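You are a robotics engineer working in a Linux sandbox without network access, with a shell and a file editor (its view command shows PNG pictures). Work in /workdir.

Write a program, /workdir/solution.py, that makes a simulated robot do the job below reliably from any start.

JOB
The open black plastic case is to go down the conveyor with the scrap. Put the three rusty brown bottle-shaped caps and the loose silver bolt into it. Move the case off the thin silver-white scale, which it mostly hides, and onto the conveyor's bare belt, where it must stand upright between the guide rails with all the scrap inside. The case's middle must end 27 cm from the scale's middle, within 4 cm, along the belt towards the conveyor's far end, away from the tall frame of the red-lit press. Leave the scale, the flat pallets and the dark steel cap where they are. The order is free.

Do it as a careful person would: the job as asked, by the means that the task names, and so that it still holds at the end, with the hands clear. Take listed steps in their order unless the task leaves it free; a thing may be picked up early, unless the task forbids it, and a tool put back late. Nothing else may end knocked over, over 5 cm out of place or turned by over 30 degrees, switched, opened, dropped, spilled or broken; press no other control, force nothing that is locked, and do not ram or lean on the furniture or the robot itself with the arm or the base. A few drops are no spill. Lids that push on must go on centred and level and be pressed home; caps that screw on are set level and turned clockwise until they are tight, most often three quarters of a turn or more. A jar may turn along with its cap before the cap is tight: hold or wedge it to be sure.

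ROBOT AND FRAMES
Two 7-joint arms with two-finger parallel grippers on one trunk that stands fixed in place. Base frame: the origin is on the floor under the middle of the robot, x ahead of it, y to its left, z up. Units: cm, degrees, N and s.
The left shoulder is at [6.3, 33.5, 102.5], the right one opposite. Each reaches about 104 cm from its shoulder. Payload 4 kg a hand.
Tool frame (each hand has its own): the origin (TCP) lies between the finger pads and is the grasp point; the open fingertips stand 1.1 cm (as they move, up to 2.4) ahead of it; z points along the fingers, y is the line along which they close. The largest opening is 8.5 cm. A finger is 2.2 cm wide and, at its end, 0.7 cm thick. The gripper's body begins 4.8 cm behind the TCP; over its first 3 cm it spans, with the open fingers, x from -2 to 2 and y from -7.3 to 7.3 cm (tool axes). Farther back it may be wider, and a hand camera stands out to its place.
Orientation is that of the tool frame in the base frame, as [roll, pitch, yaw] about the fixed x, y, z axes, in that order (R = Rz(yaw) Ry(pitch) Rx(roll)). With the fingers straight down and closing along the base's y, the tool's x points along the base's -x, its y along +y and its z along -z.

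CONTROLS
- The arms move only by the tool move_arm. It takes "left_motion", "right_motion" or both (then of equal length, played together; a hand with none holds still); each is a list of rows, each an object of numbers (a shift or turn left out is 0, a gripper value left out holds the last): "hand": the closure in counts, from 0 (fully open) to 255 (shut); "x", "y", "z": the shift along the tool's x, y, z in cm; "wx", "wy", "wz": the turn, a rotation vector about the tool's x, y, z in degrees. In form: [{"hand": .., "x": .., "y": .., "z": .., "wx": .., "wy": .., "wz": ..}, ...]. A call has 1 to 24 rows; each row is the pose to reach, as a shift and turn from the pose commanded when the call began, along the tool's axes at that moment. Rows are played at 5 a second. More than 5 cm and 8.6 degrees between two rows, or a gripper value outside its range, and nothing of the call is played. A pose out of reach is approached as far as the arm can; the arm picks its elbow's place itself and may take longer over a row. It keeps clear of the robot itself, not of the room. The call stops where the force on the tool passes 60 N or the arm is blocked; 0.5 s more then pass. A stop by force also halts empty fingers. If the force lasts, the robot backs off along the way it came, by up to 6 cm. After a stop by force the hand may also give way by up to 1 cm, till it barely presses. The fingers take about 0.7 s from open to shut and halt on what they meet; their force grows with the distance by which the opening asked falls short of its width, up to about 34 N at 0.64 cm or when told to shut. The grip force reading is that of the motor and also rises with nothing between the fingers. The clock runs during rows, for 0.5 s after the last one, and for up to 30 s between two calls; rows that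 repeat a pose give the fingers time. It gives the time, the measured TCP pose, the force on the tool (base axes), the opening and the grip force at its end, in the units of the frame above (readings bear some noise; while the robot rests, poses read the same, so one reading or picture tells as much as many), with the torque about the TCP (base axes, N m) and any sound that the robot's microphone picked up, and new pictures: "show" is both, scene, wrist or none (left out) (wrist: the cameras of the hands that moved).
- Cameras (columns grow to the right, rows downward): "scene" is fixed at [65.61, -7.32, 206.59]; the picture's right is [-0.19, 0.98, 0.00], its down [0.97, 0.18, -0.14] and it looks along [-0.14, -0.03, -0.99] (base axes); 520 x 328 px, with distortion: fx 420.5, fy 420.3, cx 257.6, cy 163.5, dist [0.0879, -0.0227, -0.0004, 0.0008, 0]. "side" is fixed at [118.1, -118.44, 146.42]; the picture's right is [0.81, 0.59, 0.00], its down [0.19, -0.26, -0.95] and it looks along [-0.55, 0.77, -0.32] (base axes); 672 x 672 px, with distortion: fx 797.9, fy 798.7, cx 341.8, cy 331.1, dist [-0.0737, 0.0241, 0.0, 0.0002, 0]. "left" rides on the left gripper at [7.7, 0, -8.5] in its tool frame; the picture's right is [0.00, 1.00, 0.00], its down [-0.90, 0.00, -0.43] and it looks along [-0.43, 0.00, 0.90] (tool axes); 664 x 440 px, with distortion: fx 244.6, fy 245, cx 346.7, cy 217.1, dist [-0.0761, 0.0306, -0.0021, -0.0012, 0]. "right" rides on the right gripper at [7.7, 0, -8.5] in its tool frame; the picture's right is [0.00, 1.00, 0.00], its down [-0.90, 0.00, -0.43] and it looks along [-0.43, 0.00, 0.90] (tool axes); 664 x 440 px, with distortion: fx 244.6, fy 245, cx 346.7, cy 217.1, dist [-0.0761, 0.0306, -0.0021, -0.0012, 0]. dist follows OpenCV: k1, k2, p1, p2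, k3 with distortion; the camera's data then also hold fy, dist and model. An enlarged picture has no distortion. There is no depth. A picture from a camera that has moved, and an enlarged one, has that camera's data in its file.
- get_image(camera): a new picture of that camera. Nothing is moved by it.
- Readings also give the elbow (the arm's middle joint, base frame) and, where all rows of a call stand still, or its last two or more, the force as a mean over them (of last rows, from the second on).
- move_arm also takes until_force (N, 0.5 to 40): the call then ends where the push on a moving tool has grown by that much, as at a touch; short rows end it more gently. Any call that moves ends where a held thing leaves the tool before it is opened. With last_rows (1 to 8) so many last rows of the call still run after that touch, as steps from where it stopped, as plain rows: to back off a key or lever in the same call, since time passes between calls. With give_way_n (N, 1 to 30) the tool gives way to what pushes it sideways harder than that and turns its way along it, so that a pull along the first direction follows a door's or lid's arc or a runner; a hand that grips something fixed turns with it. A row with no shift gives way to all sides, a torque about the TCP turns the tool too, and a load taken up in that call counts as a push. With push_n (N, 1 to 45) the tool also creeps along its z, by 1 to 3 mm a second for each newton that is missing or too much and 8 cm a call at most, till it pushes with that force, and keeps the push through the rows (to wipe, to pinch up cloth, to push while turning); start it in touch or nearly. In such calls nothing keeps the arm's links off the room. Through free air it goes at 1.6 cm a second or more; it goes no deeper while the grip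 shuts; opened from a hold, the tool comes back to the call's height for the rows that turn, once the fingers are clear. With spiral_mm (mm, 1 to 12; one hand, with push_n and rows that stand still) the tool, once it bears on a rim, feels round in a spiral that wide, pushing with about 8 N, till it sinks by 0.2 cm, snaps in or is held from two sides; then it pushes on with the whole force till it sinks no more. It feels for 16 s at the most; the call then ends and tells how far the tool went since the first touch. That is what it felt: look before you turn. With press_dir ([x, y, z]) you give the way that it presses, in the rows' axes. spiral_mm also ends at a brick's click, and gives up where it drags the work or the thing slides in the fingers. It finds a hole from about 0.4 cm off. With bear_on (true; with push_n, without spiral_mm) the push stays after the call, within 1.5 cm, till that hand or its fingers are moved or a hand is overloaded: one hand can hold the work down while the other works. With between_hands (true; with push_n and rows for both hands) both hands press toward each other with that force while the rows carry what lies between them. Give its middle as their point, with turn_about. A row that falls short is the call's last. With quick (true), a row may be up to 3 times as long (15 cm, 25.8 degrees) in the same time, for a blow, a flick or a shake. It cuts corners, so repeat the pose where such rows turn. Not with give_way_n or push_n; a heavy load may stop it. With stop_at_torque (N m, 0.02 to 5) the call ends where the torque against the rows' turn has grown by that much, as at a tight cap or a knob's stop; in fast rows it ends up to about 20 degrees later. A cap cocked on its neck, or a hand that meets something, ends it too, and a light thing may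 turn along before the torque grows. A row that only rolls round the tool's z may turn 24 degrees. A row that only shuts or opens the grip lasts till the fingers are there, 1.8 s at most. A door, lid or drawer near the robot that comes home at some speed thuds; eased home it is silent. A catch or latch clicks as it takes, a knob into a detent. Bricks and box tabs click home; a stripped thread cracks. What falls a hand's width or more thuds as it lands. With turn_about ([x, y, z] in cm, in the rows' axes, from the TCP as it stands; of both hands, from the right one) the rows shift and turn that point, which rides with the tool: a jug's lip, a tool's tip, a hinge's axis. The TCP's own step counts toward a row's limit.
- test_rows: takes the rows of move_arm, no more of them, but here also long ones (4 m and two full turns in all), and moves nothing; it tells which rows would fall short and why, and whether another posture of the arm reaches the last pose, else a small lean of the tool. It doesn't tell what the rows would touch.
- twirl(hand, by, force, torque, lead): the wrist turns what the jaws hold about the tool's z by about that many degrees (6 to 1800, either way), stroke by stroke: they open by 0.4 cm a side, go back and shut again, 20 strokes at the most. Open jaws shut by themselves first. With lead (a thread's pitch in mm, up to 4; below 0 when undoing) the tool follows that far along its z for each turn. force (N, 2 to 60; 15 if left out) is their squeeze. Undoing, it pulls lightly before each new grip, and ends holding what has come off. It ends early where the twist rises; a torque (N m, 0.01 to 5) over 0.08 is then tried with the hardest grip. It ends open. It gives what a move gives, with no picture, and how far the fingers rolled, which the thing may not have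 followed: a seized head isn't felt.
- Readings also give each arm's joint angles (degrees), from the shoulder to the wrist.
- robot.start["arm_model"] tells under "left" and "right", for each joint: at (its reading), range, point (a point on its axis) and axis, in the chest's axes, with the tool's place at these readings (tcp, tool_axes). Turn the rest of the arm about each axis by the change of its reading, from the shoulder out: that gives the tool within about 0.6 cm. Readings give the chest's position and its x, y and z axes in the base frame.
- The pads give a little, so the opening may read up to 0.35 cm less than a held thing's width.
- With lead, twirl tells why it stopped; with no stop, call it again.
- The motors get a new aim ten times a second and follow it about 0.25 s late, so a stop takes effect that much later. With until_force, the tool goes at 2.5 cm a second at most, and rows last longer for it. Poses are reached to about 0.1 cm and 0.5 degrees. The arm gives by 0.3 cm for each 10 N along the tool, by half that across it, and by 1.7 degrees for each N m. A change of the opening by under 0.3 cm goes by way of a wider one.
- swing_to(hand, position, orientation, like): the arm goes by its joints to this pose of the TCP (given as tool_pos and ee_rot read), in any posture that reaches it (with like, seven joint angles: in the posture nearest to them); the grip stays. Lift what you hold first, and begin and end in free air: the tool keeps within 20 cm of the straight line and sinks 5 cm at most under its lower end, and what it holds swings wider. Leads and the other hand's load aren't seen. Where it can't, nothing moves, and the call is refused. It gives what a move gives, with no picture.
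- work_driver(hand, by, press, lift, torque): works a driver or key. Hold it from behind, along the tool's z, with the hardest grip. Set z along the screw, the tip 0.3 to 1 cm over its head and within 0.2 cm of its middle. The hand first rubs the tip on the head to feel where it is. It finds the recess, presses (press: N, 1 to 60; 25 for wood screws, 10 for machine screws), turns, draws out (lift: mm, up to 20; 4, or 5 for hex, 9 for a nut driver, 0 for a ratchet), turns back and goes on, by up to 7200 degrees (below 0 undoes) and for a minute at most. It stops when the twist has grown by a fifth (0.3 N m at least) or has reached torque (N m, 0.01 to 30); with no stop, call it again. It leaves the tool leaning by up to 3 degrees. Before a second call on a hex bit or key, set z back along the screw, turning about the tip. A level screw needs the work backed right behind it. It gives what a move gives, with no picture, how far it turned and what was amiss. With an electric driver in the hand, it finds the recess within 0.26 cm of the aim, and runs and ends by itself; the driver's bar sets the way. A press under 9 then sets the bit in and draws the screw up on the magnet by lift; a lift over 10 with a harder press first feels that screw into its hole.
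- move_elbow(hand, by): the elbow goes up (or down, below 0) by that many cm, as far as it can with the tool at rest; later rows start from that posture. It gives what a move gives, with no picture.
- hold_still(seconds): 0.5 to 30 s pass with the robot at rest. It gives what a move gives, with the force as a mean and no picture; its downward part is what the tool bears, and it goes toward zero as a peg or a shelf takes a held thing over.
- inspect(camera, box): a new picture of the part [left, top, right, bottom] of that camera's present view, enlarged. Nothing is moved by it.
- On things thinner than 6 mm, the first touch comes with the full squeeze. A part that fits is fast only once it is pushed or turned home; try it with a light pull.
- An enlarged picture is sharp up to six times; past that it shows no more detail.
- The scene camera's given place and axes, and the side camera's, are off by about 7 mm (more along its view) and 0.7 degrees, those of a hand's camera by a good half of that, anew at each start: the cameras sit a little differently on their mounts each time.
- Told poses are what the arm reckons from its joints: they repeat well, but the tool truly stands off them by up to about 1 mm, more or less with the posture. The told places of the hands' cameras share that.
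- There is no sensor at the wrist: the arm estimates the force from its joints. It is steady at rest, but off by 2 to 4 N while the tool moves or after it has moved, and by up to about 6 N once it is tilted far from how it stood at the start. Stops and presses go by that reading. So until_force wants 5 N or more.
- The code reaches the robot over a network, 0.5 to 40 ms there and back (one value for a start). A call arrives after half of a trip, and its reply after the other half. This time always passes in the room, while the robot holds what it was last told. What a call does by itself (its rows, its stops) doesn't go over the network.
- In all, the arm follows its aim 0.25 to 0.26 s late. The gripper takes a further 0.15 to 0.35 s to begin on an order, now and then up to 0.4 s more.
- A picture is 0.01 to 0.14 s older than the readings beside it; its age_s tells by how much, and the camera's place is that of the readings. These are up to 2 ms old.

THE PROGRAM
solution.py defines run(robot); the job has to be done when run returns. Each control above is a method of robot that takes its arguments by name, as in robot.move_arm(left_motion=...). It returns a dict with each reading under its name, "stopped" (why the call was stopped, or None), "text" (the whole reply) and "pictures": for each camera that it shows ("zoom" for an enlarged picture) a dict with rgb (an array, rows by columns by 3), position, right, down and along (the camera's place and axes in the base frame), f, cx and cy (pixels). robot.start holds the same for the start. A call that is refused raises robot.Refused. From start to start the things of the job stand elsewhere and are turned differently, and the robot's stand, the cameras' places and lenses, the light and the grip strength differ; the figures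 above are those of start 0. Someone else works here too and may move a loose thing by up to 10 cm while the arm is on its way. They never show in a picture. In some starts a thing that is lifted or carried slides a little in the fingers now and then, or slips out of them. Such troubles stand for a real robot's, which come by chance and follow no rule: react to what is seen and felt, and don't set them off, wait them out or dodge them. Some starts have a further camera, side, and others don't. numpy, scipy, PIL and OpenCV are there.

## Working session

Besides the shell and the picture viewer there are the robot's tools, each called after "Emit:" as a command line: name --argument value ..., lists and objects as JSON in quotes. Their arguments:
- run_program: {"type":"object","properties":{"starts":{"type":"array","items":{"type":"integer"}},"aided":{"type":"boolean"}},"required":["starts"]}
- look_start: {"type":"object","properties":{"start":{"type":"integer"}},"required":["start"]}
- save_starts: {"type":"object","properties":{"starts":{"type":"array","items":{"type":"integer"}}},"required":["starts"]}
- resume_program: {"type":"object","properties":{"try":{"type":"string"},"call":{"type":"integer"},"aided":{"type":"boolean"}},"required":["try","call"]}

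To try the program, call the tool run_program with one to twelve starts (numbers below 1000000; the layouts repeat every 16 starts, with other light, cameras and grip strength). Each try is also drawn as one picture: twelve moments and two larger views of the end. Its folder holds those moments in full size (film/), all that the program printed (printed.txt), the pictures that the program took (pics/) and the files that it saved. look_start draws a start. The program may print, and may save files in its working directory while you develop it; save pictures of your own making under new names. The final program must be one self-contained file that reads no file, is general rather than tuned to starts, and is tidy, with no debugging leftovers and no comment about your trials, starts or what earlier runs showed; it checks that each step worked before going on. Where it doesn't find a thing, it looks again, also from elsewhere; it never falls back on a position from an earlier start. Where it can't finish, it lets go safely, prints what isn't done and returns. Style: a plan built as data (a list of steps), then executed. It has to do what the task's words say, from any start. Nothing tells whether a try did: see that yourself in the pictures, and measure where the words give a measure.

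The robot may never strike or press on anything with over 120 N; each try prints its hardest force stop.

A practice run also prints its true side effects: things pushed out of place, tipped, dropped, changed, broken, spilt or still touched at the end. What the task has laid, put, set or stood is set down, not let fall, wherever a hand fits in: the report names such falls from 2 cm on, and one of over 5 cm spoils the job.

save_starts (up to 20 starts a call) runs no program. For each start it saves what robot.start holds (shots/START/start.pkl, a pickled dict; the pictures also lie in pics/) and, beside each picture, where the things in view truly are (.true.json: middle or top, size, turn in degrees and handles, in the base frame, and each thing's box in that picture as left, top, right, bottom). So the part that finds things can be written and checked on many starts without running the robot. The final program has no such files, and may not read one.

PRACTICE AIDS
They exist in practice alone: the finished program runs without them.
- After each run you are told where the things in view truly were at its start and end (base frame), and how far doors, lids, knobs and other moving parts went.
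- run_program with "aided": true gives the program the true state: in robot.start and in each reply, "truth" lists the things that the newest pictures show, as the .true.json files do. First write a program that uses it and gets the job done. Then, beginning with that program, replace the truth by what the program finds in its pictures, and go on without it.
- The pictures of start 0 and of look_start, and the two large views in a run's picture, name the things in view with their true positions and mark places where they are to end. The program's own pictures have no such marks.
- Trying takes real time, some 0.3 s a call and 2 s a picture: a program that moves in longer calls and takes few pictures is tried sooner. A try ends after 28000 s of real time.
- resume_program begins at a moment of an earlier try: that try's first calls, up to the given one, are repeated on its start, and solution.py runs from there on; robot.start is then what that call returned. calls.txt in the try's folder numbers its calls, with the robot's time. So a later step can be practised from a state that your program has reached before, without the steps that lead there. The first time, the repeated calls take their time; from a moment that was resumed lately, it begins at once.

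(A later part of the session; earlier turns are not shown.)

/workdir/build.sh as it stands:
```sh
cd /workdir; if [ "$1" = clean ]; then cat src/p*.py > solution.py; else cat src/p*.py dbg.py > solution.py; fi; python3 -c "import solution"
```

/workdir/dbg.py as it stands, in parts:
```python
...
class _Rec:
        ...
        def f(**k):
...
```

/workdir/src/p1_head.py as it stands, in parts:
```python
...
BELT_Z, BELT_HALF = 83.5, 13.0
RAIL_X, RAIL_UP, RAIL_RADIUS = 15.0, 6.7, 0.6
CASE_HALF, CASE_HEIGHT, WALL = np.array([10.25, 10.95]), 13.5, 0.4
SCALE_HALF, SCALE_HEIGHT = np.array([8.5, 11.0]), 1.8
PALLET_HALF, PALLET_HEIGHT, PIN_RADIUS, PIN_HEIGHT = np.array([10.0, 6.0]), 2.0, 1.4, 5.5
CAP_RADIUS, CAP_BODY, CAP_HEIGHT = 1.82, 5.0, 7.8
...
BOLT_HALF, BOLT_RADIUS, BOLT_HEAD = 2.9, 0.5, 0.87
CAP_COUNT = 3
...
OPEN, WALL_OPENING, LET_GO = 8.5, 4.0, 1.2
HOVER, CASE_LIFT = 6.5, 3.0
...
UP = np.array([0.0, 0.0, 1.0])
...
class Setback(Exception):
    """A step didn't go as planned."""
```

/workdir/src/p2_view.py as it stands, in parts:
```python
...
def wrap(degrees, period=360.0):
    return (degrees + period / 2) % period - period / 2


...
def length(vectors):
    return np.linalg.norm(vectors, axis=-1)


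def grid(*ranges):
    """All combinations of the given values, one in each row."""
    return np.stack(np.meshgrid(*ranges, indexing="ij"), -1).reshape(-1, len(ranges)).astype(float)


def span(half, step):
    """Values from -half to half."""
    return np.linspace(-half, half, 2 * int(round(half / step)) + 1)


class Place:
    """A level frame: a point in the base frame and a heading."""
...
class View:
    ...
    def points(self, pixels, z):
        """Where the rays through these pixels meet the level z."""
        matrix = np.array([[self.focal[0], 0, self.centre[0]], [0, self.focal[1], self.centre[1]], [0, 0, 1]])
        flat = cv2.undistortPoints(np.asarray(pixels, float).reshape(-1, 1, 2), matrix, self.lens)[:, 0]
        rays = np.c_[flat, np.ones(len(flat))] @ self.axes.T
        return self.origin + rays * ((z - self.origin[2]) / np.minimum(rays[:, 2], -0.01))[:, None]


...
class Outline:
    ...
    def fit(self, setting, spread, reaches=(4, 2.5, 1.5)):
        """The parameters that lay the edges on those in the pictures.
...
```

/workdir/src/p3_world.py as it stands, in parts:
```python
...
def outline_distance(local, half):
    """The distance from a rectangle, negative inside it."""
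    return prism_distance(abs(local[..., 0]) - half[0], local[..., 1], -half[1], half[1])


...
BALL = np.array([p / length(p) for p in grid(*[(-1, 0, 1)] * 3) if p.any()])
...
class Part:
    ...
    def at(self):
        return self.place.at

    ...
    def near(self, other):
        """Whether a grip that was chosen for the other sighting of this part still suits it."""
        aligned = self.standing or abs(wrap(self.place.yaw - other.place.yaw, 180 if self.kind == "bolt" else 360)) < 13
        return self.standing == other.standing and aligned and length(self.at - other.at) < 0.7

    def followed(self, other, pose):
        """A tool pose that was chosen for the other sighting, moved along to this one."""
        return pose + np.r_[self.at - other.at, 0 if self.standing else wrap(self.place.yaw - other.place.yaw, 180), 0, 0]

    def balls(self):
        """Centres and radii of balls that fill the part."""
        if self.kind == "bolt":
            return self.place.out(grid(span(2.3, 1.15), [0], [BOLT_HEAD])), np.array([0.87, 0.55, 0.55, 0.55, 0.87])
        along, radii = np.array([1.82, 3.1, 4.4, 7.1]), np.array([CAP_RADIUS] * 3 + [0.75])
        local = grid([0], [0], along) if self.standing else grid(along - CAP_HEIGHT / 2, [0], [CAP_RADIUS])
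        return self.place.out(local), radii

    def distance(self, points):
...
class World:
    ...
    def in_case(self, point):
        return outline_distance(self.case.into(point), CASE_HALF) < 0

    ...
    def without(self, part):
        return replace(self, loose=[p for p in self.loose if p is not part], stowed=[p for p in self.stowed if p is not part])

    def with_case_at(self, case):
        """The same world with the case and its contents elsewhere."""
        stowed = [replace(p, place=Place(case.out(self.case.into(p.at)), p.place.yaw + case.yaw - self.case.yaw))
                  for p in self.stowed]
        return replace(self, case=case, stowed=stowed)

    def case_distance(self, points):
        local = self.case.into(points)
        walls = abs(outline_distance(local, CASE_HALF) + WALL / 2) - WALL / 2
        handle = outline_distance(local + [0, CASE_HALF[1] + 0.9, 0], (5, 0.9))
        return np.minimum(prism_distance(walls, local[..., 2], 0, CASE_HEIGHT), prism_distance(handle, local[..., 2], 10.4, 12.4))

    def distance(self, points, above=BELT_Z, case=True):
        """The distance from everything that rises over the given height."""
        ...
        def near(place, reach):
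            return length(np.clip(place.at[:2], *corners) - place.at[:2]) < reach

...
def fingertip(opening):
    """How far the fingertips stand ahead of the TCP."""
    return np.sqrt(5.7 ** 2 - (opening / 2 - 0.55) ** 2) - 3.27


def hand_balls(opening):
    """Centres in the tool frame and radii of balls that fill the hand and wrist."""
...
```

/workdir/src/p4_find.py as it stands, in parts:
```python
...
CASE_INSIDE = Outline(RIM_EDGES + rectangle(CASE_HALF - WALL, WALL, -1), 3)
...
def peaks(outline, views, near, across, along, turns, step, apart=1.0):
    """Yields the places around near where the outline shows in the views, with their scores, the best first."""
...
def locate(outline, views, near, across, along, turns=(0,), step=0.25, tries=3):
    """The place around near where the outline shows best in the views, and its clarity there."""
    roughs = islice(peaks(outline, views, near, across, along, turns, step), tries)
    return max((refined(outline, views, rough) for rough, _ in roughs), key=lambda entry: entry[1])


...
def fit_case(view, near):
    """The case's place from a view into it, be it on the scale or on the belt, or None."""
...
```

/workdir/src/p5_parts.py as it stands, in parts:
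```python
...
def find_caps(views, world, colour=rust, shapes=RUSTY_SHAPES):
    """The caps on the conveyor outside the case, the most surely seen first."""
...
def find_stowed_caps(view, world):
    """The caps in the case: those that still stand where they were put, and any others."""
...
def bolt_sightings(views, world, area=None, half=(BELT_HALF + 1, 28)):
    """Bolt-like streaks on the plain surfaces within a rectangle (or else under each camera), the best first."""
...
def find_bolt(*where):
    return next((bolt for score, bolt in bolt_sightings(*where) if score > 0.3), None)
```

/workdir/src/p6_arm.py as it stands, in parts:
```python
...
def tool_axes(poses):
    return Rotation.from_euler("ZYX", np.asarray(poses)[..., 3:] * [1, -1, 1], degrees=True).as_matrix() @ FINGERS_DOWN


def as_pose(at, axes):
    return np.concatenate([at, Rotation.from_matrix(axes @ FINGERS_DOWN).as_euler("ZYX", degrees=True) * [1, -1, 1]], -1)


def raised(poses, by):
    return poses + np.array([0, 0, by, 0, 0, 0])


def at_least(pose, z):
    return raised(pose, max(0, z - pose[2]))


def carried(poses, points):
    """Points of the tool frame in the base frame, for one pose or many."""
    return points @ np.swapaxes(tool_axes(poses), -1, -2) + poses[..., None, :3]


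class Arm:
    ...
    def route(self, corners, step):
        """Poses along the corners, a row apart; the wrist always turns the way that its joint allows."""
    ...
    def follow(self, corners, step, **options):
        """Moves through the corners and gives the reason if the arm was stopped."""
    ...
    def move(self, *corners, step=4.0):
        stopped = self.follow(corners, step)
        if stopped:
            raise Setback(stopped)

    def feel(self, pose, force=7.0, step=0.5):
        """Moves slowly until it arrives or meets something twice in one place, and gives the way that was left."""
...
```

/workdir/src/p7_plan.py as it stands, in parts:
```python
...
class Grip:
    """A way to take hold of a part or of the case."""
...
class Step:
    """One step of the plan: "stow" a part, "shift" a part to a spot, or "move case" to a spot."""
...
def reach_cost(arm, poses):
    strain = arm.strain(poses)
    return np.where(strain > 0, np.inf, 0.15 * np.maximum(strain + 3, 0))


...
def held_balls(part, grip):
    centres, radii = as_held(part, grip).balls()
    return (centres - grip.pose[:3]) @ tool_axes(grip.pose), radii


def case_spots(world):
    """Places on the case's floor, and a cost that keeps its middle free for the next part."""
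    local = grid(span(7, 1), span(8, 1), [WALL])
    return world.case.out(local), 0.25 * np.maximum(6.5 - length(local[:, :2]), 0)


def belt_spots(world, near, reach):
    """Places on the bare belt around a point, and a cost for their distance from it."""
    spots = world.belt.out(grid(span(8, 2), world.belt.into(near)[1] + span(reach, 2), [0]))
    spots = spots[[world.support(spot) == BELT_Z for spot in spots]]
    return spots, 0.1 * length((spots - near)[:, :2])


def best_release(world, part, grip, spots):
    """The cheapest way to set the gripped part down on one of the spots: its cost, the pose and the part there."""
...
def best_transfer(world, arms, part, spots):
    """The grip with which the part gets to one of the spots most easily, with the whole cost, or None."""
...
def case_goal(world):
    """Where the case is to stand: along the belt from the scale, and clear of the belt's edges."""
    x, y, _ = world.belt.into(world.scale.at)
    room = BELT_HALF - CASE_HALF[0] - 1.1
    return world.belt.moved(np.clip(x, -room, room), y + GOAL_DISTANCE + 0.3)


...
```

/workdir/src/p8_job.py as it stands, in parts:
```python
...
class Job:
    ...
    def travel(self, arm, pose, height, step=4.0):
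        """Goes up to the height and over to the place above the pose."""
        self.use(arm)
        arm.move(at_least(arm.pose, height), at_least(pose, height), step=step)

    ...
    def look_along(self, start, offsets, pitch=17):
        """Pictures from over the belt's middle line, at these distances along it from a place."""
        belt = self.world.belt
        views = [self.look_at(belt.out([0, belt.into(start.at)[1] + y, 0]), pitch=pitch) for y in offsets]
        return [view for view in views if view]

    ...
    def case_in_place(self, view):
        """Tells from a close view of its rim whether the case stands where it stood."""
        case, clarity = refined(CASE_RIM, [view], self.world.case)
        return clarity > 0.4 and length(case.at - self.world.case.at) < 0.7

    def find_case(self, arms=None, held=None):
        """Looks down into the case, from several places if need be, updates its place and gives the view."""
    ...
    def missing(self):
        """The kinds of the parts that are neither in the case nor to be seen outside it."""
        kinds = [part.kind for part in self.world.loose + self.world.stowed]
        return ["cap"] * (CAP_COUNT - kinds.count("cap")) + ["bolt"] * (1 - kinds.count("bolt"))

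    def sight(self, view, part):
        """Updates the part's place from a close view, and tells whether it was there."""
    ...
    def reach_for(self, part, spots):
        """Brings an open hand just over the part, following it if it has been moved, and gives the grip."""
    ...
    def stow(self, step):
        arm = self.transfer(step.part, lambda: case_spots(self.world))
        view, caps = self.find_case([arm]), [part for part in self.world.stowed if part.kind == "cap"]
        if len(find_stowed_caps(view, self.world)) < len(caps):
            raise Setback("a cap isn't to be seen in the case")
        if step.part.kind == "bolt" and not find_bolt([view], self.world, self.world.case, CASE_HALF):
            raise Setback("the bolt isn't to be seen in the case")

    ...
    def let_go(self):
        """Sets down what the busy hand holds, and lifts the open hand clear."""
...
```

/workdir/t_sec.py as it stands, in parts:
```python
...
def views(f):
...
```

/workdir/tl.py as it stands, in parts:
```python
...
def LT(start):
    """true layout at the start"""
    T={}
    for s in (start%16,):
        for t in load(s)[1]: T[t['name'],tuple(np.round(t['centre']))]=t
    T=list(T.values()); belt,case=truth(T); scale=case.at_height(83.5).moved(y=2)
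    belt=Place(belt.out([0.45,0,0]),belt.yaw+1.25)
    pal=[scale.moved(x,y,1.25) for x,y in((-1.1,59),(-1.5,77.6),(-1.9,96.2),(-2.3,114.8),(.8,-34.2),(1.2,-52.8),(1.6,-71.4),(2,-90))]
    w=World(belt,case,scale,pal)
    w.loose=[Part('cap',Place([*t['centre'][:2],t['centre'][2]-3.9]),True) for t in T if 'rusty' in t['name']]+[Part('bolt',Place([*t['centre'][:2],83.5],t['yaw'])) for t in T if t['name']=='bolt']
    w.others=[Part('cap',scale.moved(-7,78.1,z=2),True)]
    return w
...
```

```bash
cd /workdir && python3 - <<'EOF'
def edit(name,*pairs):
    s=open(name).read()
    for p in pairs:
        if len(p)==2:
            assert p[0] in s,(name,p[0]); s=s.replace(*p)
        else:
            a=s.index(p[0]); b=s.index(p[1],a) if p[1] else len(s); s=s[:a]+p[2]+s[b:]
    open(name,'w').write(s)
import inspect
open('ed.py','w').write('''def edit(name,*pairs):
    name=[f for f in __import__('glob').glob('/workdir/src/*.py')+__import__('glob').glob('/workdir/*.py') if f.split('/')[-1].startswith(name)][0]
    s=open(name).read()
    for p in pairs:
        if len(p)==2:
            assert p[0] in s,(name,p[0]); s=s.replace(*p)
        else:
            a=s.index(p[0]); b=s.index(p[1],a) if p[1] else len(s); s=s[:a]+p[2]+s[b:]
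    open(name,'w').write(s)
''')
EOF
python3 - <<'EOF'
from ed import edit
edit('p1',("HOVER, CASE_LIFT = 6.5, 3.0","HOVER, CASE_LIFT, WALL_BITE = 6.5, 2.5, 2.7"))
edit('p2',('class Place:','# ---------------------------------------------------------------- pictures','''class Place:
    """A frame: a point in the base frame, a heading, and a tilt about its own y and x, mostly none."""

    def __init__(self, at, yaw=0.0, tilt=(0.0, 0.0)):
        self.at, self.yaw, self.tilt = np.array(at, float), float(yaw), np.array(tilt, float)
        self.axes = Rotation.from_euler("ZYX", [yaw, *tilt], degrees=True).as_matrix()

    def out(self, points):
        return np.asarray(points, float) @ self.axes.T + self.at

    def into(self, points):
        return (np.asarray(points, float) - self.at) @ self.axes

    def moved(self, x=0.0, y=0.0, yaw=0.0, z=0.0, about_y=0.0, about_x=0.0):
        return Place(self.out([x, y, z]), self.yaw + yaw, self.tilt + [about_y, about_x])

    def level_at(self, z):
        return Place([*self.at[:2], z], self.yaw)


'''))
edit('p3',('''    others: list = field(default_factory=list)
''','''    others: list = field(default_factory=list)
    missed_grips: list = field(default_factory=list)
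'''))
edit('p4',('def fit_case','def find_pallets','''def fit_case(view, near):
    """The case's place from a view into it, be it on the scale, on the belt or tilted between them, or None."""
    case, clarity = locate(CASE_INSIDE, [view], near, 2.5, 2.5, span(3, 1.5))
    if clarity < 0.6:
        level = [locate(CASE_INSIDE, [view], near.level_at(z), 6, 14, span(21, 3), step=0.33, tries=5)
                 for z in (BELT_Z, BELT_Z + SCALE_HEIGHT)]
        case, clarity = max(level + [(case, clarity)], key=lambda entry: entry[1])
    if clarity < 0.6:
        for tilt in (-9, -7, -5, -2, 2, 5):
            rough = near.level_at(BELT_Z + 0.19 * abs(tilt)).moved(about_x=tilt)
            rough = next(peaks(CASE_INSIDE, [view], rough, 4, 8, span(9, 3), 0.33))[0]
            place = rough.moved(*CASE_INSIDE.fit(lambda change: [(view, rough.moved(*change))], [1, 1, 3, 1, 3, 3], (7, 5, 3, 2)))
            case, clarity = max((case, clarity), (place, CASE_INSIDE.clarity(view, place) - 0.15), key=lambda entry: entry[1])
    return case if clarity > 0.3 else None


'''))
edit('p7',('class Grip:','@dataclass\nclass Step','''class Grip:
    """A way to take hold of a part or of the case: the fingers come at it opened and shut on its width."""
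    arm: Arm
    pose: np.ndarray
    opening: float
    width: float
    cost: float
    slanting: bool = False

    def backed_off(self, by):
        return self.pose + np.r_[by * way_up(self.pose, self.slanting), 0, 0, 0]


'''),
('def hand_cost','def reach_cost','''def way_up(poses, slanting):
    """The hand's way out of each pose for each cm of height: straight up, or back along the fingers."""
    fingers = tool_axes(poses)[..., 2]
    return np.where(np.asarray(slanting, bool)[..., None], fingers / fingers[..., 2:], UP)


def approach_cost(world, poses, balls, level, slanting=False, wanted=1.5):
    """The cost of lowering balls of the tool frame to each pose, over a surface at the given level."""
    centres, ways, gaps = carried(poses, balls[0]), way_up(poses, slanting)[:, None], np.full(len(poses), np.inf)
    for up in (0, 1.2, 2.5, 3.7, 5, 6.2, 8, 10):
        free = gaps > 0.25
        if free.any():
            gaps[free] = np.minimum(gaps[free], (world.distance(centres[free] + up * ways[free], level) - balls[1]).min(1))
    return crowding(gaps, wanted)


'''),
('def part_width','def held_balls','''def ways_to_hold(part, yaw):
    """Rows of spin, pitch, roll, the aim's shift along and up, how far the fingers reach past it, width, opening, cost."""
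    if part.standing:
        rows = grid(yaw + np.arange(0, 360, 15), (-24, -12, 0, 10, 18, 26, 34, 42), [0], [0], (0, 0.8), [1.7],
                    [2 * CAP_RADIUS], (6.6, 5.2))
        return np.c_[rows, abs(rows[:, 1] - 6) / 20 + rows[:, 4] + 0.4 * (6.6 - rows[:, 7])]
    askew = np.r_[span(24, 12), 180 + span(24, 12)]
    if part.kind == "bolt":
        across = grid(askew, span(40, 10), span(9, 9), span(1.2, 1.2), [0], [0.65], [2 * BOLT_RADIUS], (3.6, 2.6))
        by_ends = grid((-90, 90), span(21, 7), [0], [0], [0], [0.65], [2 * BOLT_HALF], (OPEN, 7.4))
    else:
        across = grid(askew, span(40, 10), span(27, 9), [-1.1], [0], [1.5], [2 * CAP_RADIUS], (6.2, 5.2))
        by_ends = grid((-90, 90), span(42, 7), [0], [0], [0], [1.3], [CAP_HEIGHT], [OPEN])
    across = across[across[:, 7] - across[:, 6] > 1.4 + abs(wrap(across[:, 0], 90)) / 25]
    rows = np.r_[across, by_ends]
    turn, pitch, roll, along, _, _, width, opening = rows.T
    costs = abs(pitch) / 20 + abs(roll) / 7 + abs(wrap(turn, 90)) / 12 + 0.7 * abs(along) + 0.5 * (2.7 + width - opening) ** 2
    costs[len(across):] += 4
    return np.c_[turn + part.place.yaw, rows[:, 1:], costs]


def part_grips(world, arm, part):
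    """The arm's cheapest grip on the part for each way of holding it, the cheapest first."""
    ways, world = ways_to_hold(part, world.belt.yaw), world.without(part)
    along, up, bite, width, opening, costs = ways[:, 3:].T
    poses = np.c_[part.middle + np.outer(along, part.place.axes[:, 0]) + np.outer(up, UP), ways[:, :3]]
    axes = tool_axes(poses)
    poses[:, :3] -= (fingertip(width) - bite)[:, None] * axes[:, :, 2]
    lowest = np.min([poses[:, 2] + fingertip(w) * axes[:, 2, 2] - (w / 2 + 0.7) * abs(axes[:, 2, 1]) - 1.05 * abs(axes[:, 2, 0])
                     for w in (width, opening)], 0)
    poses[:, :3] += np.maximum(part.at[2] + 0.15 - lowest, 0)[:, None] * way_up(poses, True)
    costs += reach_cost(arm, poses) + reach_cost(arm, raised(poses, HOVER))
    for missed in world.missed_grips:
        costs += 2 * np.exp(-(length(carried(poses, 8 * BALL) - carried(missed, 8 * BALL)).max(1) / 4) ** 2)
    centres, radii = part.balls()
    slanting = (abs(world.belt.into(centres)[:, 0]) + radii).max() > RAIL_X - RAIL_RADIUS - 1.2
    if slanting:
        path = centres + np.arange(2, 9)[:, None, None, None] * way_up(poses, True)[:, None]
        costs += crowding((world.rail_distance(path) - radii).min((0, 2)) + 0.3, 1.0)
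    for gape in np.unique(opening):
        chosen = (opening == gape) & np.isfinite(costs)
        if chosen.any():
            costs[chosen] += approach_cost(world, poses[chosen], hand_balls(gape), part.at[2], slanting)
    grips = {}
    for index in np.argsort(costs)[:np.isfinite(costs).sum()]:
        hold = *poses[index, 4:], up[index], width[index]
        grips.setdefault(hold, Grip(arm, poses[index], opening[index], width[index], costs[index], slanting))
    return list(grips.values())


def as_held(part, grip):
    """The part as it sits once the fingers have shut on it and lined it up."""
    return replace(part, place=part.place.moved(yaw=wrap(grip.pose[3] - part.place.yaw, 90)))


'''),
("lambda p: hand_cost(world, p, part_width(part) + LET_GO, points[0, 2]))","lambda p: approach_cost(world, p, hand_balls(min(grip.width + LET_GO, OPEN)), points[0, 2]))"),
('def case_arrived','def relay_spot','''def case_arrived(world):
    case, goal = world.case, case_goal(world)
    return length(case.at - goal.at) < 1.8 and abs(wrap(case.yaw - goal.yaw)) < 8 and length(case.tilt) < 2


def case_poses(case, spot, pose):
    """The tool's poses that lift the case, gripped at pose, carry it over to the spot and set it down."""
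    down = as_pose(spot.out(case.into(pose[:3])), spot.axes @ case.axes.T @ tool_axes(pose))
    down[3] = pose[3] + wrap(down[3] - pose[3])
    lifted = raised(pose, CASE_LIFT)
    return np.array([lifted, at_least(down, lifted[2]), down])


def best_case_grip(world, arms, spot):
    """The cheapest grip on a plain wall's middle by which one arm can carry the case to the spot, or None."""
    grips, case, rim = [], world.case, CASE_HALF - WALL / 2
    centres, radii = hand_balls(WALL_OPENING)
    for arm in arms:
        for x, y, along in ((-rim[0], 0, 90), (rim[0], 0, 90), (0, rim[1], 0)):
            for flip, pitch in grid((0, 180), range(-20, 31, 10)):
                pose = as_pose(case.out([x, y, CASE_HEIGHT - WALL_BITE]), case.axes @ tool_axes([0, 0, 0, along + flip, pitch, 0]))
                lifted, over, down = case_poses(case, spot, pose)
                cost = abs(pitch) / 20 + reach_cost(arm, np.r_[[pose, down], np.linspace(lifted, over, 7)]).max() + abs(y) / 20
                cost += crowding((world.distance(carried(pose, centres), case=False) - radii).min(), 1.0)
                grips.append(Grip(arm, pose, WALL_OPENING, WALL, cost))
    return min((grip for grip in grips if np.isfinite(grip.cost)), key=lambda grip: grip.cost, default=None)


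def in_the_way(case, part, spot):
    """Whether the case would come near the part on its way to the spot."""
    centres, radii = part.balls()
    passes_over = (centres[:, 2] + radii).max() < case.at[2] + CASE_LIFT - 1.8
    shares = [1] if passes_over else np.linspace(0.1, 1, 10)
    places = [Place(case.at + share * (spot.at - case.at), case.yaw + share * wrap(spot.yaw - case.yaw)) for share in shares]
    gaps = [(outline_distance(place.into(centres), CASE_HALF) - radii).min() for place in [case] + places]
    return min(gaps[1:]) < np.clip(gaps[0] - 0.1, 0.2, 1.5)


'''),
('def make_plan',None,'''def stowing(world, arms, part):
    """The cost and the steps of stowing the part with the case where it is, once the other scrap is gone."""
    world = replace(world, loose=[part])
    if length(world.case.tilt) > 2:
        return HOPELESS, []
    grip = best_transfer(world, arms, part, case_spots(world))
    direct = (grip.cost, [Step("stow", part)]) if grip else (HOPELESS, [])
    return direct if direct[0] < 2 * DETOUR else min(direct, relay(world, arms, part), key=lambda entry: entry[0])


def schedule(world, arms, route):
    """The cost and the steps of taking the case along the route, each part being stowed at its easiest stop."""
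    stops = [world] + [world.with_case_at(spot) for spot in route]
    jobs, total, last = [[] for _ in stops], DETOUR * len(route), len(route)
    for part in world.loose:
        latest = next((index for index, spot in enumerate(route) if in_the_way(stops[index].case, part, spot)), len(route))
        options = [(*stowing(stop, arms, part), index) for index, stop in enumerate(stops[:latest + 1])]
        cost, steps, index = min(options, key=lambda option: option[0] + 0.5 * option[2])
        among_others = best_transfer(stops[index], arms, part, case_spots(stops[index]))
        jobs[index].append(((among_others.cost if among_others else HOPELESS) - cost - (part.kind == "bolt"), steps))
        total, last = total + cost, last if steps else min(last, latest)
    last = next((index for index in range(last) if not best_case_grip(replace(stops[index], loose=[]), arms, route[index])), last)
    plan = []
    for index in range(last + 1):
        plan += [step for _, steps in sorted(jobs[index], key=lambda job: job[0]) for step in steps]
        plan += [Step("move case", spot=route[index])] if index < last else []
    return total + HOPELESS * (last < len(route)), plan


def make_plan(world, arms):
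    """The steps that are left. Where the case itself bars the way to a part, it is parked aside for a while."""
    goal = case_goal(world)
    best = schedule(world, arms, [] if case_arrived(world) else [goal])
    for parking in (goal.moved(y=y) for y in (9, 12, -3)):
        if best[0] > 2 * DETOUR + 2 * len(world.loose) and all(
                abs(parking.into(pallet.at)[1]) > CASE_HALF[1] + PALLET_HALF[1] + 1.5 for pallet in world.pallets):
            best = min(best, schedule(world, arms, [parking, goal]), key=lambda entry: entry[0])
    return best[1]
'''),
('def relay_spot','def stowing','''def relay(world, arms, part):
    """The cost and the steps of stowing the part by way of a spot on the belt, where it is gripped anew."""
    best, middle = (HOPELESS, []), world.belt.into(world.case.at)[1]
    for y in (22, -22, 27, -27, 32):
        spots = belt_spots(world, world.belt.out([0, middle + y, 0]), 2)
        grip = best_transfer(world, arms, part, spots)
        if grip and grip.cost + DETOUR + 2 < best[0]:
            there = best_release(world, part, grip, spots)[2]
            onward = best_transfer(world.without(part), arms, there, case_spots(world))
            if onward and grip.cost + onward.cost + DETOUR < best[0]:
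                best = grip.cost + onward.cost + DETOUR, [Step("shift", part, there.place), Step("stow", part)]
    return best


'''),
("\n@dataclass\nclass Grip","\nDETOUR, HOPELESS = 4.0, 100.0\n\n\n@dataclass\nclass Grip"),
("def crowding(gaps, wanted=1.5):","def crowding(gaps, wanted):"))
edit('p8',('    def reach_for','    def stow(','''    def reach_for(self, part, spots):
        """Brings an open hand just over the part, following it if it has been moved, and gives the grip."""
        for _ in range(6):
            grip = best_transfer(self.world, self.arms, part, spots())
            if not grip:
                raise Setback(f"no hand can get at the {part.kind} and take it where it is to go")
            arm, was = grip.arm, replace(part)
            self.travel(arm, grip.backed_off(10), self.free_height)
            arm.grip(OPEN)
            self.sight(arm.view(), part)
            if part.near(was):
                arm.grip(grip.opening)
                if arm.feel(*(part.followed(was, grip.backed_off(by)) for by in (10, HOVER))):
                    self.world.missed_grips.append(grip.pose)
                    raise Setback(f"the hand met something on its way down to the {part.kind}")
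                if not self.sight(arm.view(), part):
                    raise Setback(f"the {part.kind} isn't where it was seen")
                if part.near(was):
                    return replace(grip, pose=part.followed(was, grip.pose))
        raise Setback(f"the {part.kind} is seen in another place at every look")

    def check_hold(self, grip, part):
        if not -0.45 < grip.arm.opening - grip.width < 1.1:
            raise Setback(f"the {part.kind} isn't in the fingers")

    def pick_up(self, part, spots):
        grip = self.reach_for(part, spots)
        try:
            if grip.arm.feel(grip.pose, step=0.4) > 0.5:
                raise Setback(f"the fingers met something beside the {part.kind}")
            grip.arm.grip(0)
            self.check_hold(grip, part)
            self.way_down = grip.pose
        except Setback:
            self.world.missed_grips.append(grip.pose)
            grip.arm.grip(grip.opening)
            raise
        finally:
            grip.arm.move(grip.backed_off(8), step=1.0)
        return grip

    def lower_onto(self, part, grip, spots):
        """Carries the held part to the best of the spots, feels its way down, and gives its place there."""
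        arm = grip.arm
        for _ in range(4):
            _, pose, there = best_release(self.world, part, grip, spots())
            if pose is None:
                break
            self.travel(arm, pose, self.world.case.at[2] + CASE_HEIGHT + 3 + grip.pose[2] - part.at[2], step=3.0)
            self.check_hold(grip, part)
            if not self.world.in_case(there.at) or self.case_in_place(arm.view(held_balls(part, grip))):
                landed = arm.feel(raised(pose, 1.5)) < 1.5 and arm.feel(raised(pose, -0.4), step=0.25) < 3.4
                self.check_hold(grip, part)
                if landed:
                    return there.place
                self.world.others.append(there)
            self.look_into_case([arm], held_balls(part, grip))
        raise Setback(f"there is no room to set the {part.kind} down")

    def transfer(self, part, spots):
        """Picks the part up, sets it down on the best of the spots, and gives the arm that did it."""
        grip = self.pick_up(part, spots)
        arm, part.place = grip.arm, self.lower_onto(part, grip, spots)
        self.way_down, self.world = None, self.world.without(part)
        (self.world.stowed if self.world.in_case(part.at) else self.world.loose).append(part)
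        arm.grip(min(grip.width + LET_GO, OPEN))
        arm.move(at_least(arm.pose, self.free_height), step=2.0)
        arm.grip(OPEN)
        return arm

'''),
('    def stow(','    def shift','''    def stow(self, step):
        arm = self.transfer(step.part, lambda: case_spots(self.world))
        count = len(self.world.stowed)
        self.look_into_case([arm])
        if len(self.world.stowed) < count:
            raise Setback(f"the {step.part.kind} isn't to be seen in the case")

'''),
('    def get_bearings','    def get_bearings','''    def look_into_case(self, arms=None, held=None):
        """Updates the case's place and what is in it, and gives the view."""
        view = self.find_case(arms, held)
        self.world.stowed = find_stowed_caps(view, self.world) + find_stowed_bolt(view, self.world)
        return view

'''),
("views = [self.find_case()]","views = [self.look_into_case()]"),
("self.take_stock(views[0], views)","self.take_stock(views)"),
("def take_stock(self, into_case, views):","def take_stock(self, views):"),
('        bolts = [part for part in world.stowed','    def missing','''        world.loose = find_caps(views, world)[:CAP_COUNT]
        bolt = "bolt" in self.missing() and find_bolt(views, world)
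        if bolt:
            (world.stowed if world.in_case(bolt.at) else world.loose).append(bolt)

'''),
('    def move_case','    # The whole','''    def check_way(self, spot):
        """Makes sure that no scrap has come to lie where the case is to go."""
        for view in self.look_along(spot, [0]) if self.world.loose else []:
            for part in self.world.loose:
                if self.sight(view, part) and in_the_way(self.world.case, part, spot):
                    raise Setback(f"a {part.kind} is in the case's way")

    def grip_case(self, spot):
        for _ in range(4):
            grip = best_case_grip(self.world, self.arms, spot)
            if not grip:
                raise Setback("no arm can carry the case to its goal")
            self.travel(grip.arm, grip.backed_off(8), self.free_height)
            if self.case_in_place(grip.arm.view()):
                grip.arm.grip(grip.opening)
                if grip.arm.feel(grip.pose) > 0.5 or abs(grip.arm.grip(0) - WALL) > 0.3:
                    raise Setback("the fingers didn't get hold of the case's wall")
                return grip
            self.look_into_case()
        raise Setback("the case is seen in another place at every look")

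    def move_case(self, step):
        self.check_way(step.spot)
        grip = self.grip_case(step.spot)
        arm, case = grip.arm, self.world.case
        lifted, over, down = case_poses(case, step.spot, grip.pose)
        try:
            arm.move(lifted, step=1.0)
            arm.move(over, step=2.0)
            if arm.feel(raised(down, -0.3), force=10, step=0.3) > 1.5:
                raise Setback("the case met something before it was down")
        except Setback:
            self.world = self.world.with_case_at(Place(case.at + (arm.pose - grip.pose)[:3] * [1, 1, 0], case.yaw))
            raise
        self.world = self.world.with_case_at(step.spot)
        arm.grip(grip.opening)
        arm.move(at_least(arm.pose, self.free_height), step=2.0)
        arm.grip(OPEN)
        self.look_into_case()
        if length(self.world.case.at - step.spot.at) > 1.8:
            raise Setback("the case doesn't stand where it was to be set down")

'''))
edit('p5',("    return next((bolt for score, bolt in bolt_sightings(*where) if score > 0.3), None)\n","""    return next((bolt for score, bolt in bolt_sightings(*where) if score > 0.33), None)


def find_stowed_bolt(view, world):
    \"\"\"The bolt in the case, in a list: as it is seen, or as it was put there if something may be hiding it.\"\"\"
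    bolt = find_bolt([view], world, world.case, CASE_HALF)
    if bolt and world.in_case(bolt.at):
        return [bolt]
    return [part for part in world.stowed if part.kind == "bolt" and len(world.stowed) > 1]
"""))
EOF
sed -i 's/at_height/level_at/g' src/*.py tl.py t_*.py; sh build.sh; cat t_plan.py
```

```text
from tl import *
class R: pass
def mk(s):
    d,T=load(s); r=R(); r.start=d; arms=[Arm(r,'left'),Arm(r,'right')]
    B,C=truth(T); B=B.moved(.3,0,1.25); S=C.moved(y=2).level_at(83.5)
    w=World(B,C,S,[S.moved(-1.1,58.9,1.25),S.moved(.8,-34.2,1.25),S.moved(-1.5,77.6,1.25)])
    for t in T:
        if t['name'] in('rusty cap','bolt'): w.loose.append(Part(t['name'].split()[-1],Place([*t['centre'][:2],t['foot_top_z'][0]],t['yaw']),t['name']!='bolt'))
    return w,arms
def simulate(w,arms):
    out=[];ok=True
    for rnd in range(4):
        t=time.time(); plan=make_plan(w,arms)
        if not plan: break
        out.append(f'[{time.time()-t:.0f}s]')
        for st in plan:
            if st.action=='move case':
                g=best_case_grip(w,arms,st.spot)
                if not g: out.append('CASE FAIL'); break
                out.append(f"CASE {g.arm.side[0]}{w.case.into(g.pose[:3])[:2].round()} p{g.pose[4]:.0f}"); w=w.with_case_at(st.spot)
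            else:
                sp=case_spots(w) if st.action=='stow' else belt_spots(w,st.spot.at,2)
                g=best_transfer(w,arms,st.part,sp)
                if not g: out.append(f'FAIL {st.part.kind}{st.part.at}'); break
                c,pose,there=best_release(w,st.part,g,sp); w=w.without(st.part); st.part.place=there.place
                (w.stowed if st.action=='stow' else w.loose).append(st.part)
                out.append(f"{'SHIFT ' if st.action=='shift' else ''}{st.part.kind} {g.arm.side[0]} p{g.pose[4]:.0f}{f'r{g.pose[5]:.0f}' if g.pose[5] else ''} {g.cost-c:.1f}+{c:.1f};")
    return (not w.loose and case_arrived(w)),' '.join(out)
if __name__=='__main__':
    for s in range(16): print(s,*simulate(*mk(s)),flush=True)
```

```bash
cd /workdir && python3 - <<'EOF'
from ed import edit
edit('p3',('''    def distance(self, points, above=BELT_Z, case=True):
        """The distance from everything that rises over the given height."""
        x, _, z = np.moveaxis(self.belt.into(points), -1, 0)
        gaps = [np.hypot(abs(x) - RAIL_X, z - RAIL_UP) - RAIL_RADIUS]
        gaps += [self.case_distance(points)] if case else []
''','''    def rail_distance(self, points):
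        x, _, z = np.moveaxis(self.belt.into(points), -1, 0)
        return np.hypot(abs(x) - RAIL_X, z - RAIL_UP) - RAIL_RADIUS

    def distance(self, points, above=BELT_Z, case=True):
        """The distance from everything that rises over the given height."""
        gaps = [self.rail_distance(points)] + ([self.case_distance(points)] if case else [])
'''))
edit('p7',("(0, 1.2, 2.5, 3.7, 5, 6.2, 8, 10)","(0, 1.2, 2.5, 3.7, 5, 6.2, 8, 10, 13)"))
edit('p8',("self.travel(arm, grip.backed_off(10), self.free_height)","self.travel(arm, grip.backed_off(FREE_HEIGHT - grip.pose[2]))"),
("arm.feel(*(part.followed(was, grip.backed_off(by)) for by in (10, HOVER)))","arm.feel(part.followed(was, grip.backed_off(HOVER)))"),
('    @property\n    def free_height','    def use',''),
("self.free_height","FREE_HEIGHT"),
("def travel(self, arm, pose, height, step=4.0):","def travel(self, arm, pose, height=FREE_HEIGHT, step=4.0):"),
("poses[costs.argmin()], FREE_HEIGHT)","poses[costs.argmin()])"),
("grip.backed_off(8), FREE_HEIGHT)","grip.backed_off(8))"),
("self.way_down = grip.pose","self.held = part, grip"),
("self.way_down, self.world","self.held, self.world"),
('    def let_go','    def left_undone','''    def let_go(self):
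        """Sets down what the busy hand holds, on a free spot or else where it is, and lifts the open hand clear."""
        arm, held, self.held = self.busy, self.held, None
        if arm is None:
            return
        if arm.opening > 0.15 and arm.reading[arm.side + "_grip_force"] > 8:
            if held:
                self.lower_onto(*held, lambda: belt_spots(self.world, held[0].at, 24))
            else:
                arm.feel(raised(arm.pose, BELT_Z + 2 - arm.pose[2]), force=12)
        if arm.pose[2] < FREE_HEIGHT - 1:
            arm.grip(np.clip(arm.opening + LET_GO, 2.0, OPEN))
            arm.follow([at_least(arm.pose, FREE_HEIGHT)], 2.0)
        arm.grip(OPEN)

'''),
("        self.way_down = None\n","        self.held = None\n"))
edit('p1',("ROUNDS = 10\n","FREE_HEIGHT = BELT_Z + SCALE_HEIGHT + CASE_HEIGHT + 5  # the TCP of an empty hand that passes over everything\nROUNDS = 12\n"))
edit('t_plan',("B.moved(.3,0,1.25)","B.moved(.15,0,1.25)"),('''out.append(f"CASE {g.arm.side[0]}''','''out.append(f"CASE@{w.scale.into(st.spot.at)[1]:.0f} {g.arm.side[0]}'''),("{st.part.kind} {g.arm","{st.part.kind}{'(ends)' if g.width>5 else ''} {g.arm"))
EOF
sh build.sh; python3 t_plan.py
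```

```text
0 True [4s] cap r p0 0.4+0.2; cap r p34 1.6+0.0; CASE@27 r[-10.   0.] p-0 bolt l p0 1.4+0.7; cap l p18 0.6+0.9;
1 True [3s] bolt r p0 0.2+0.7; cap r p26 1.1+0.0; cap r p34 1.4+0.3; CASE@27 r[-10.   0.] p-0 cap l p0 0.3+0.9;
2 True [2s] cap r p10 0.4+0.3; cap r p18 0.7+0.3; CASE@27 r[-10.   0.] p-0 bolt l p10r-9 1.9+0.3; cap l p10 0.2+0.9;
3 True [7s] cap r p10 0.2+0.4; cap l p34 1.4+0.5; CASE@36 l[-10.   0.] p-10 bolt(ends) l p-7 4.4+0.6; cap l p10 0.2+1.0; CASE@27 l[-10.  -0.] p-0
4 True [2s] bolt l p40 2.1+0.3; cap r p10 0.2+0.2; cap r p10 0.4+0.4; CASE@27 r[-10.   0.] p-0 cap l p10 0.2+0.7;
5 True [2s] bolt r p-10 0.5+0.1; cap r p26 1.0+0.0; cap r p18 0.6+0.2; CASE@27 r[-10.   0.] p-0 cap r p10 0.2+0.9;
6 True [3s] bolt r p20r9 2.3+0.2; cap r p18 0.6+0.4; CASE@27 r[-10.   0.] p-10 cap l p18 0.6+0.4; cap l p18 2.3+2.1;
7 True [3s] cap r p10 0.2+0.2; cap r p10 0.3+0.4; CASE@27 r[-10.   0.] p-0 bolt l p-10 0.6+1.0; cap l p10 0.2+1.3;
8 True [1s] bolt l p0 0.0+0.6; cap l p26 1.1+0.0; cap l p10 0.2+0.4; cap l p10 0.2+0.5; CASE@27 l[10.  0.] p-0
9 True [2s] bolt r p0 0.0+0.6; cap r p10 0.2+0.3; cap r p18 0.7+0.3; CASE@27 r[-10.   0.] p-0 cap l p10 0.2+1.1;
10 True [2s] bolt r p0 1.1+0.3; cap r p26 1.0+0.0; cap r p10 0.2+0.3; CASE@27 r[-10.   0.] p-0 cap l p10 0.2+0.8;
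11 True [2s] bolt r p30r-9 3.8+0.0; cap r p10 0.2+0.3; cap r p10 0.2+0.5; CASE@27 r[-10.   0.] p-0 cap l p18 0.6+0.6;
12 True [3s] bolt r p20 1.0+0.2; cap r p18 0.7+0.3; cap r p34 1.4+0.1; CASE@27 r[-10.   0.] p-0 cap l p10 0.2+0.5;
13 True [3s] bolt r p-10r9 2.1+0.1; cap r p10 0.2+0.3; cap r p10 0.2+0.4; CASE@27 r[-10.   0.] p-0 cap l p10 0.2+1.1;
14 True [2s] cap r p10 0.2+0.3; bolt r p0 0.0+0.7; CASE@27 r[-10.   0.] p-0 cap l p18 0.6+0.5; cap r p10 0.2+1.2;
15 True [3s] bolt r p20 1.0+0.1; cap r p10 0.2+0.3; cap r p10 0.2+0.3; CASE@27 r[-10.   0.] p-0 cap l p10 0.2+0.9;
```

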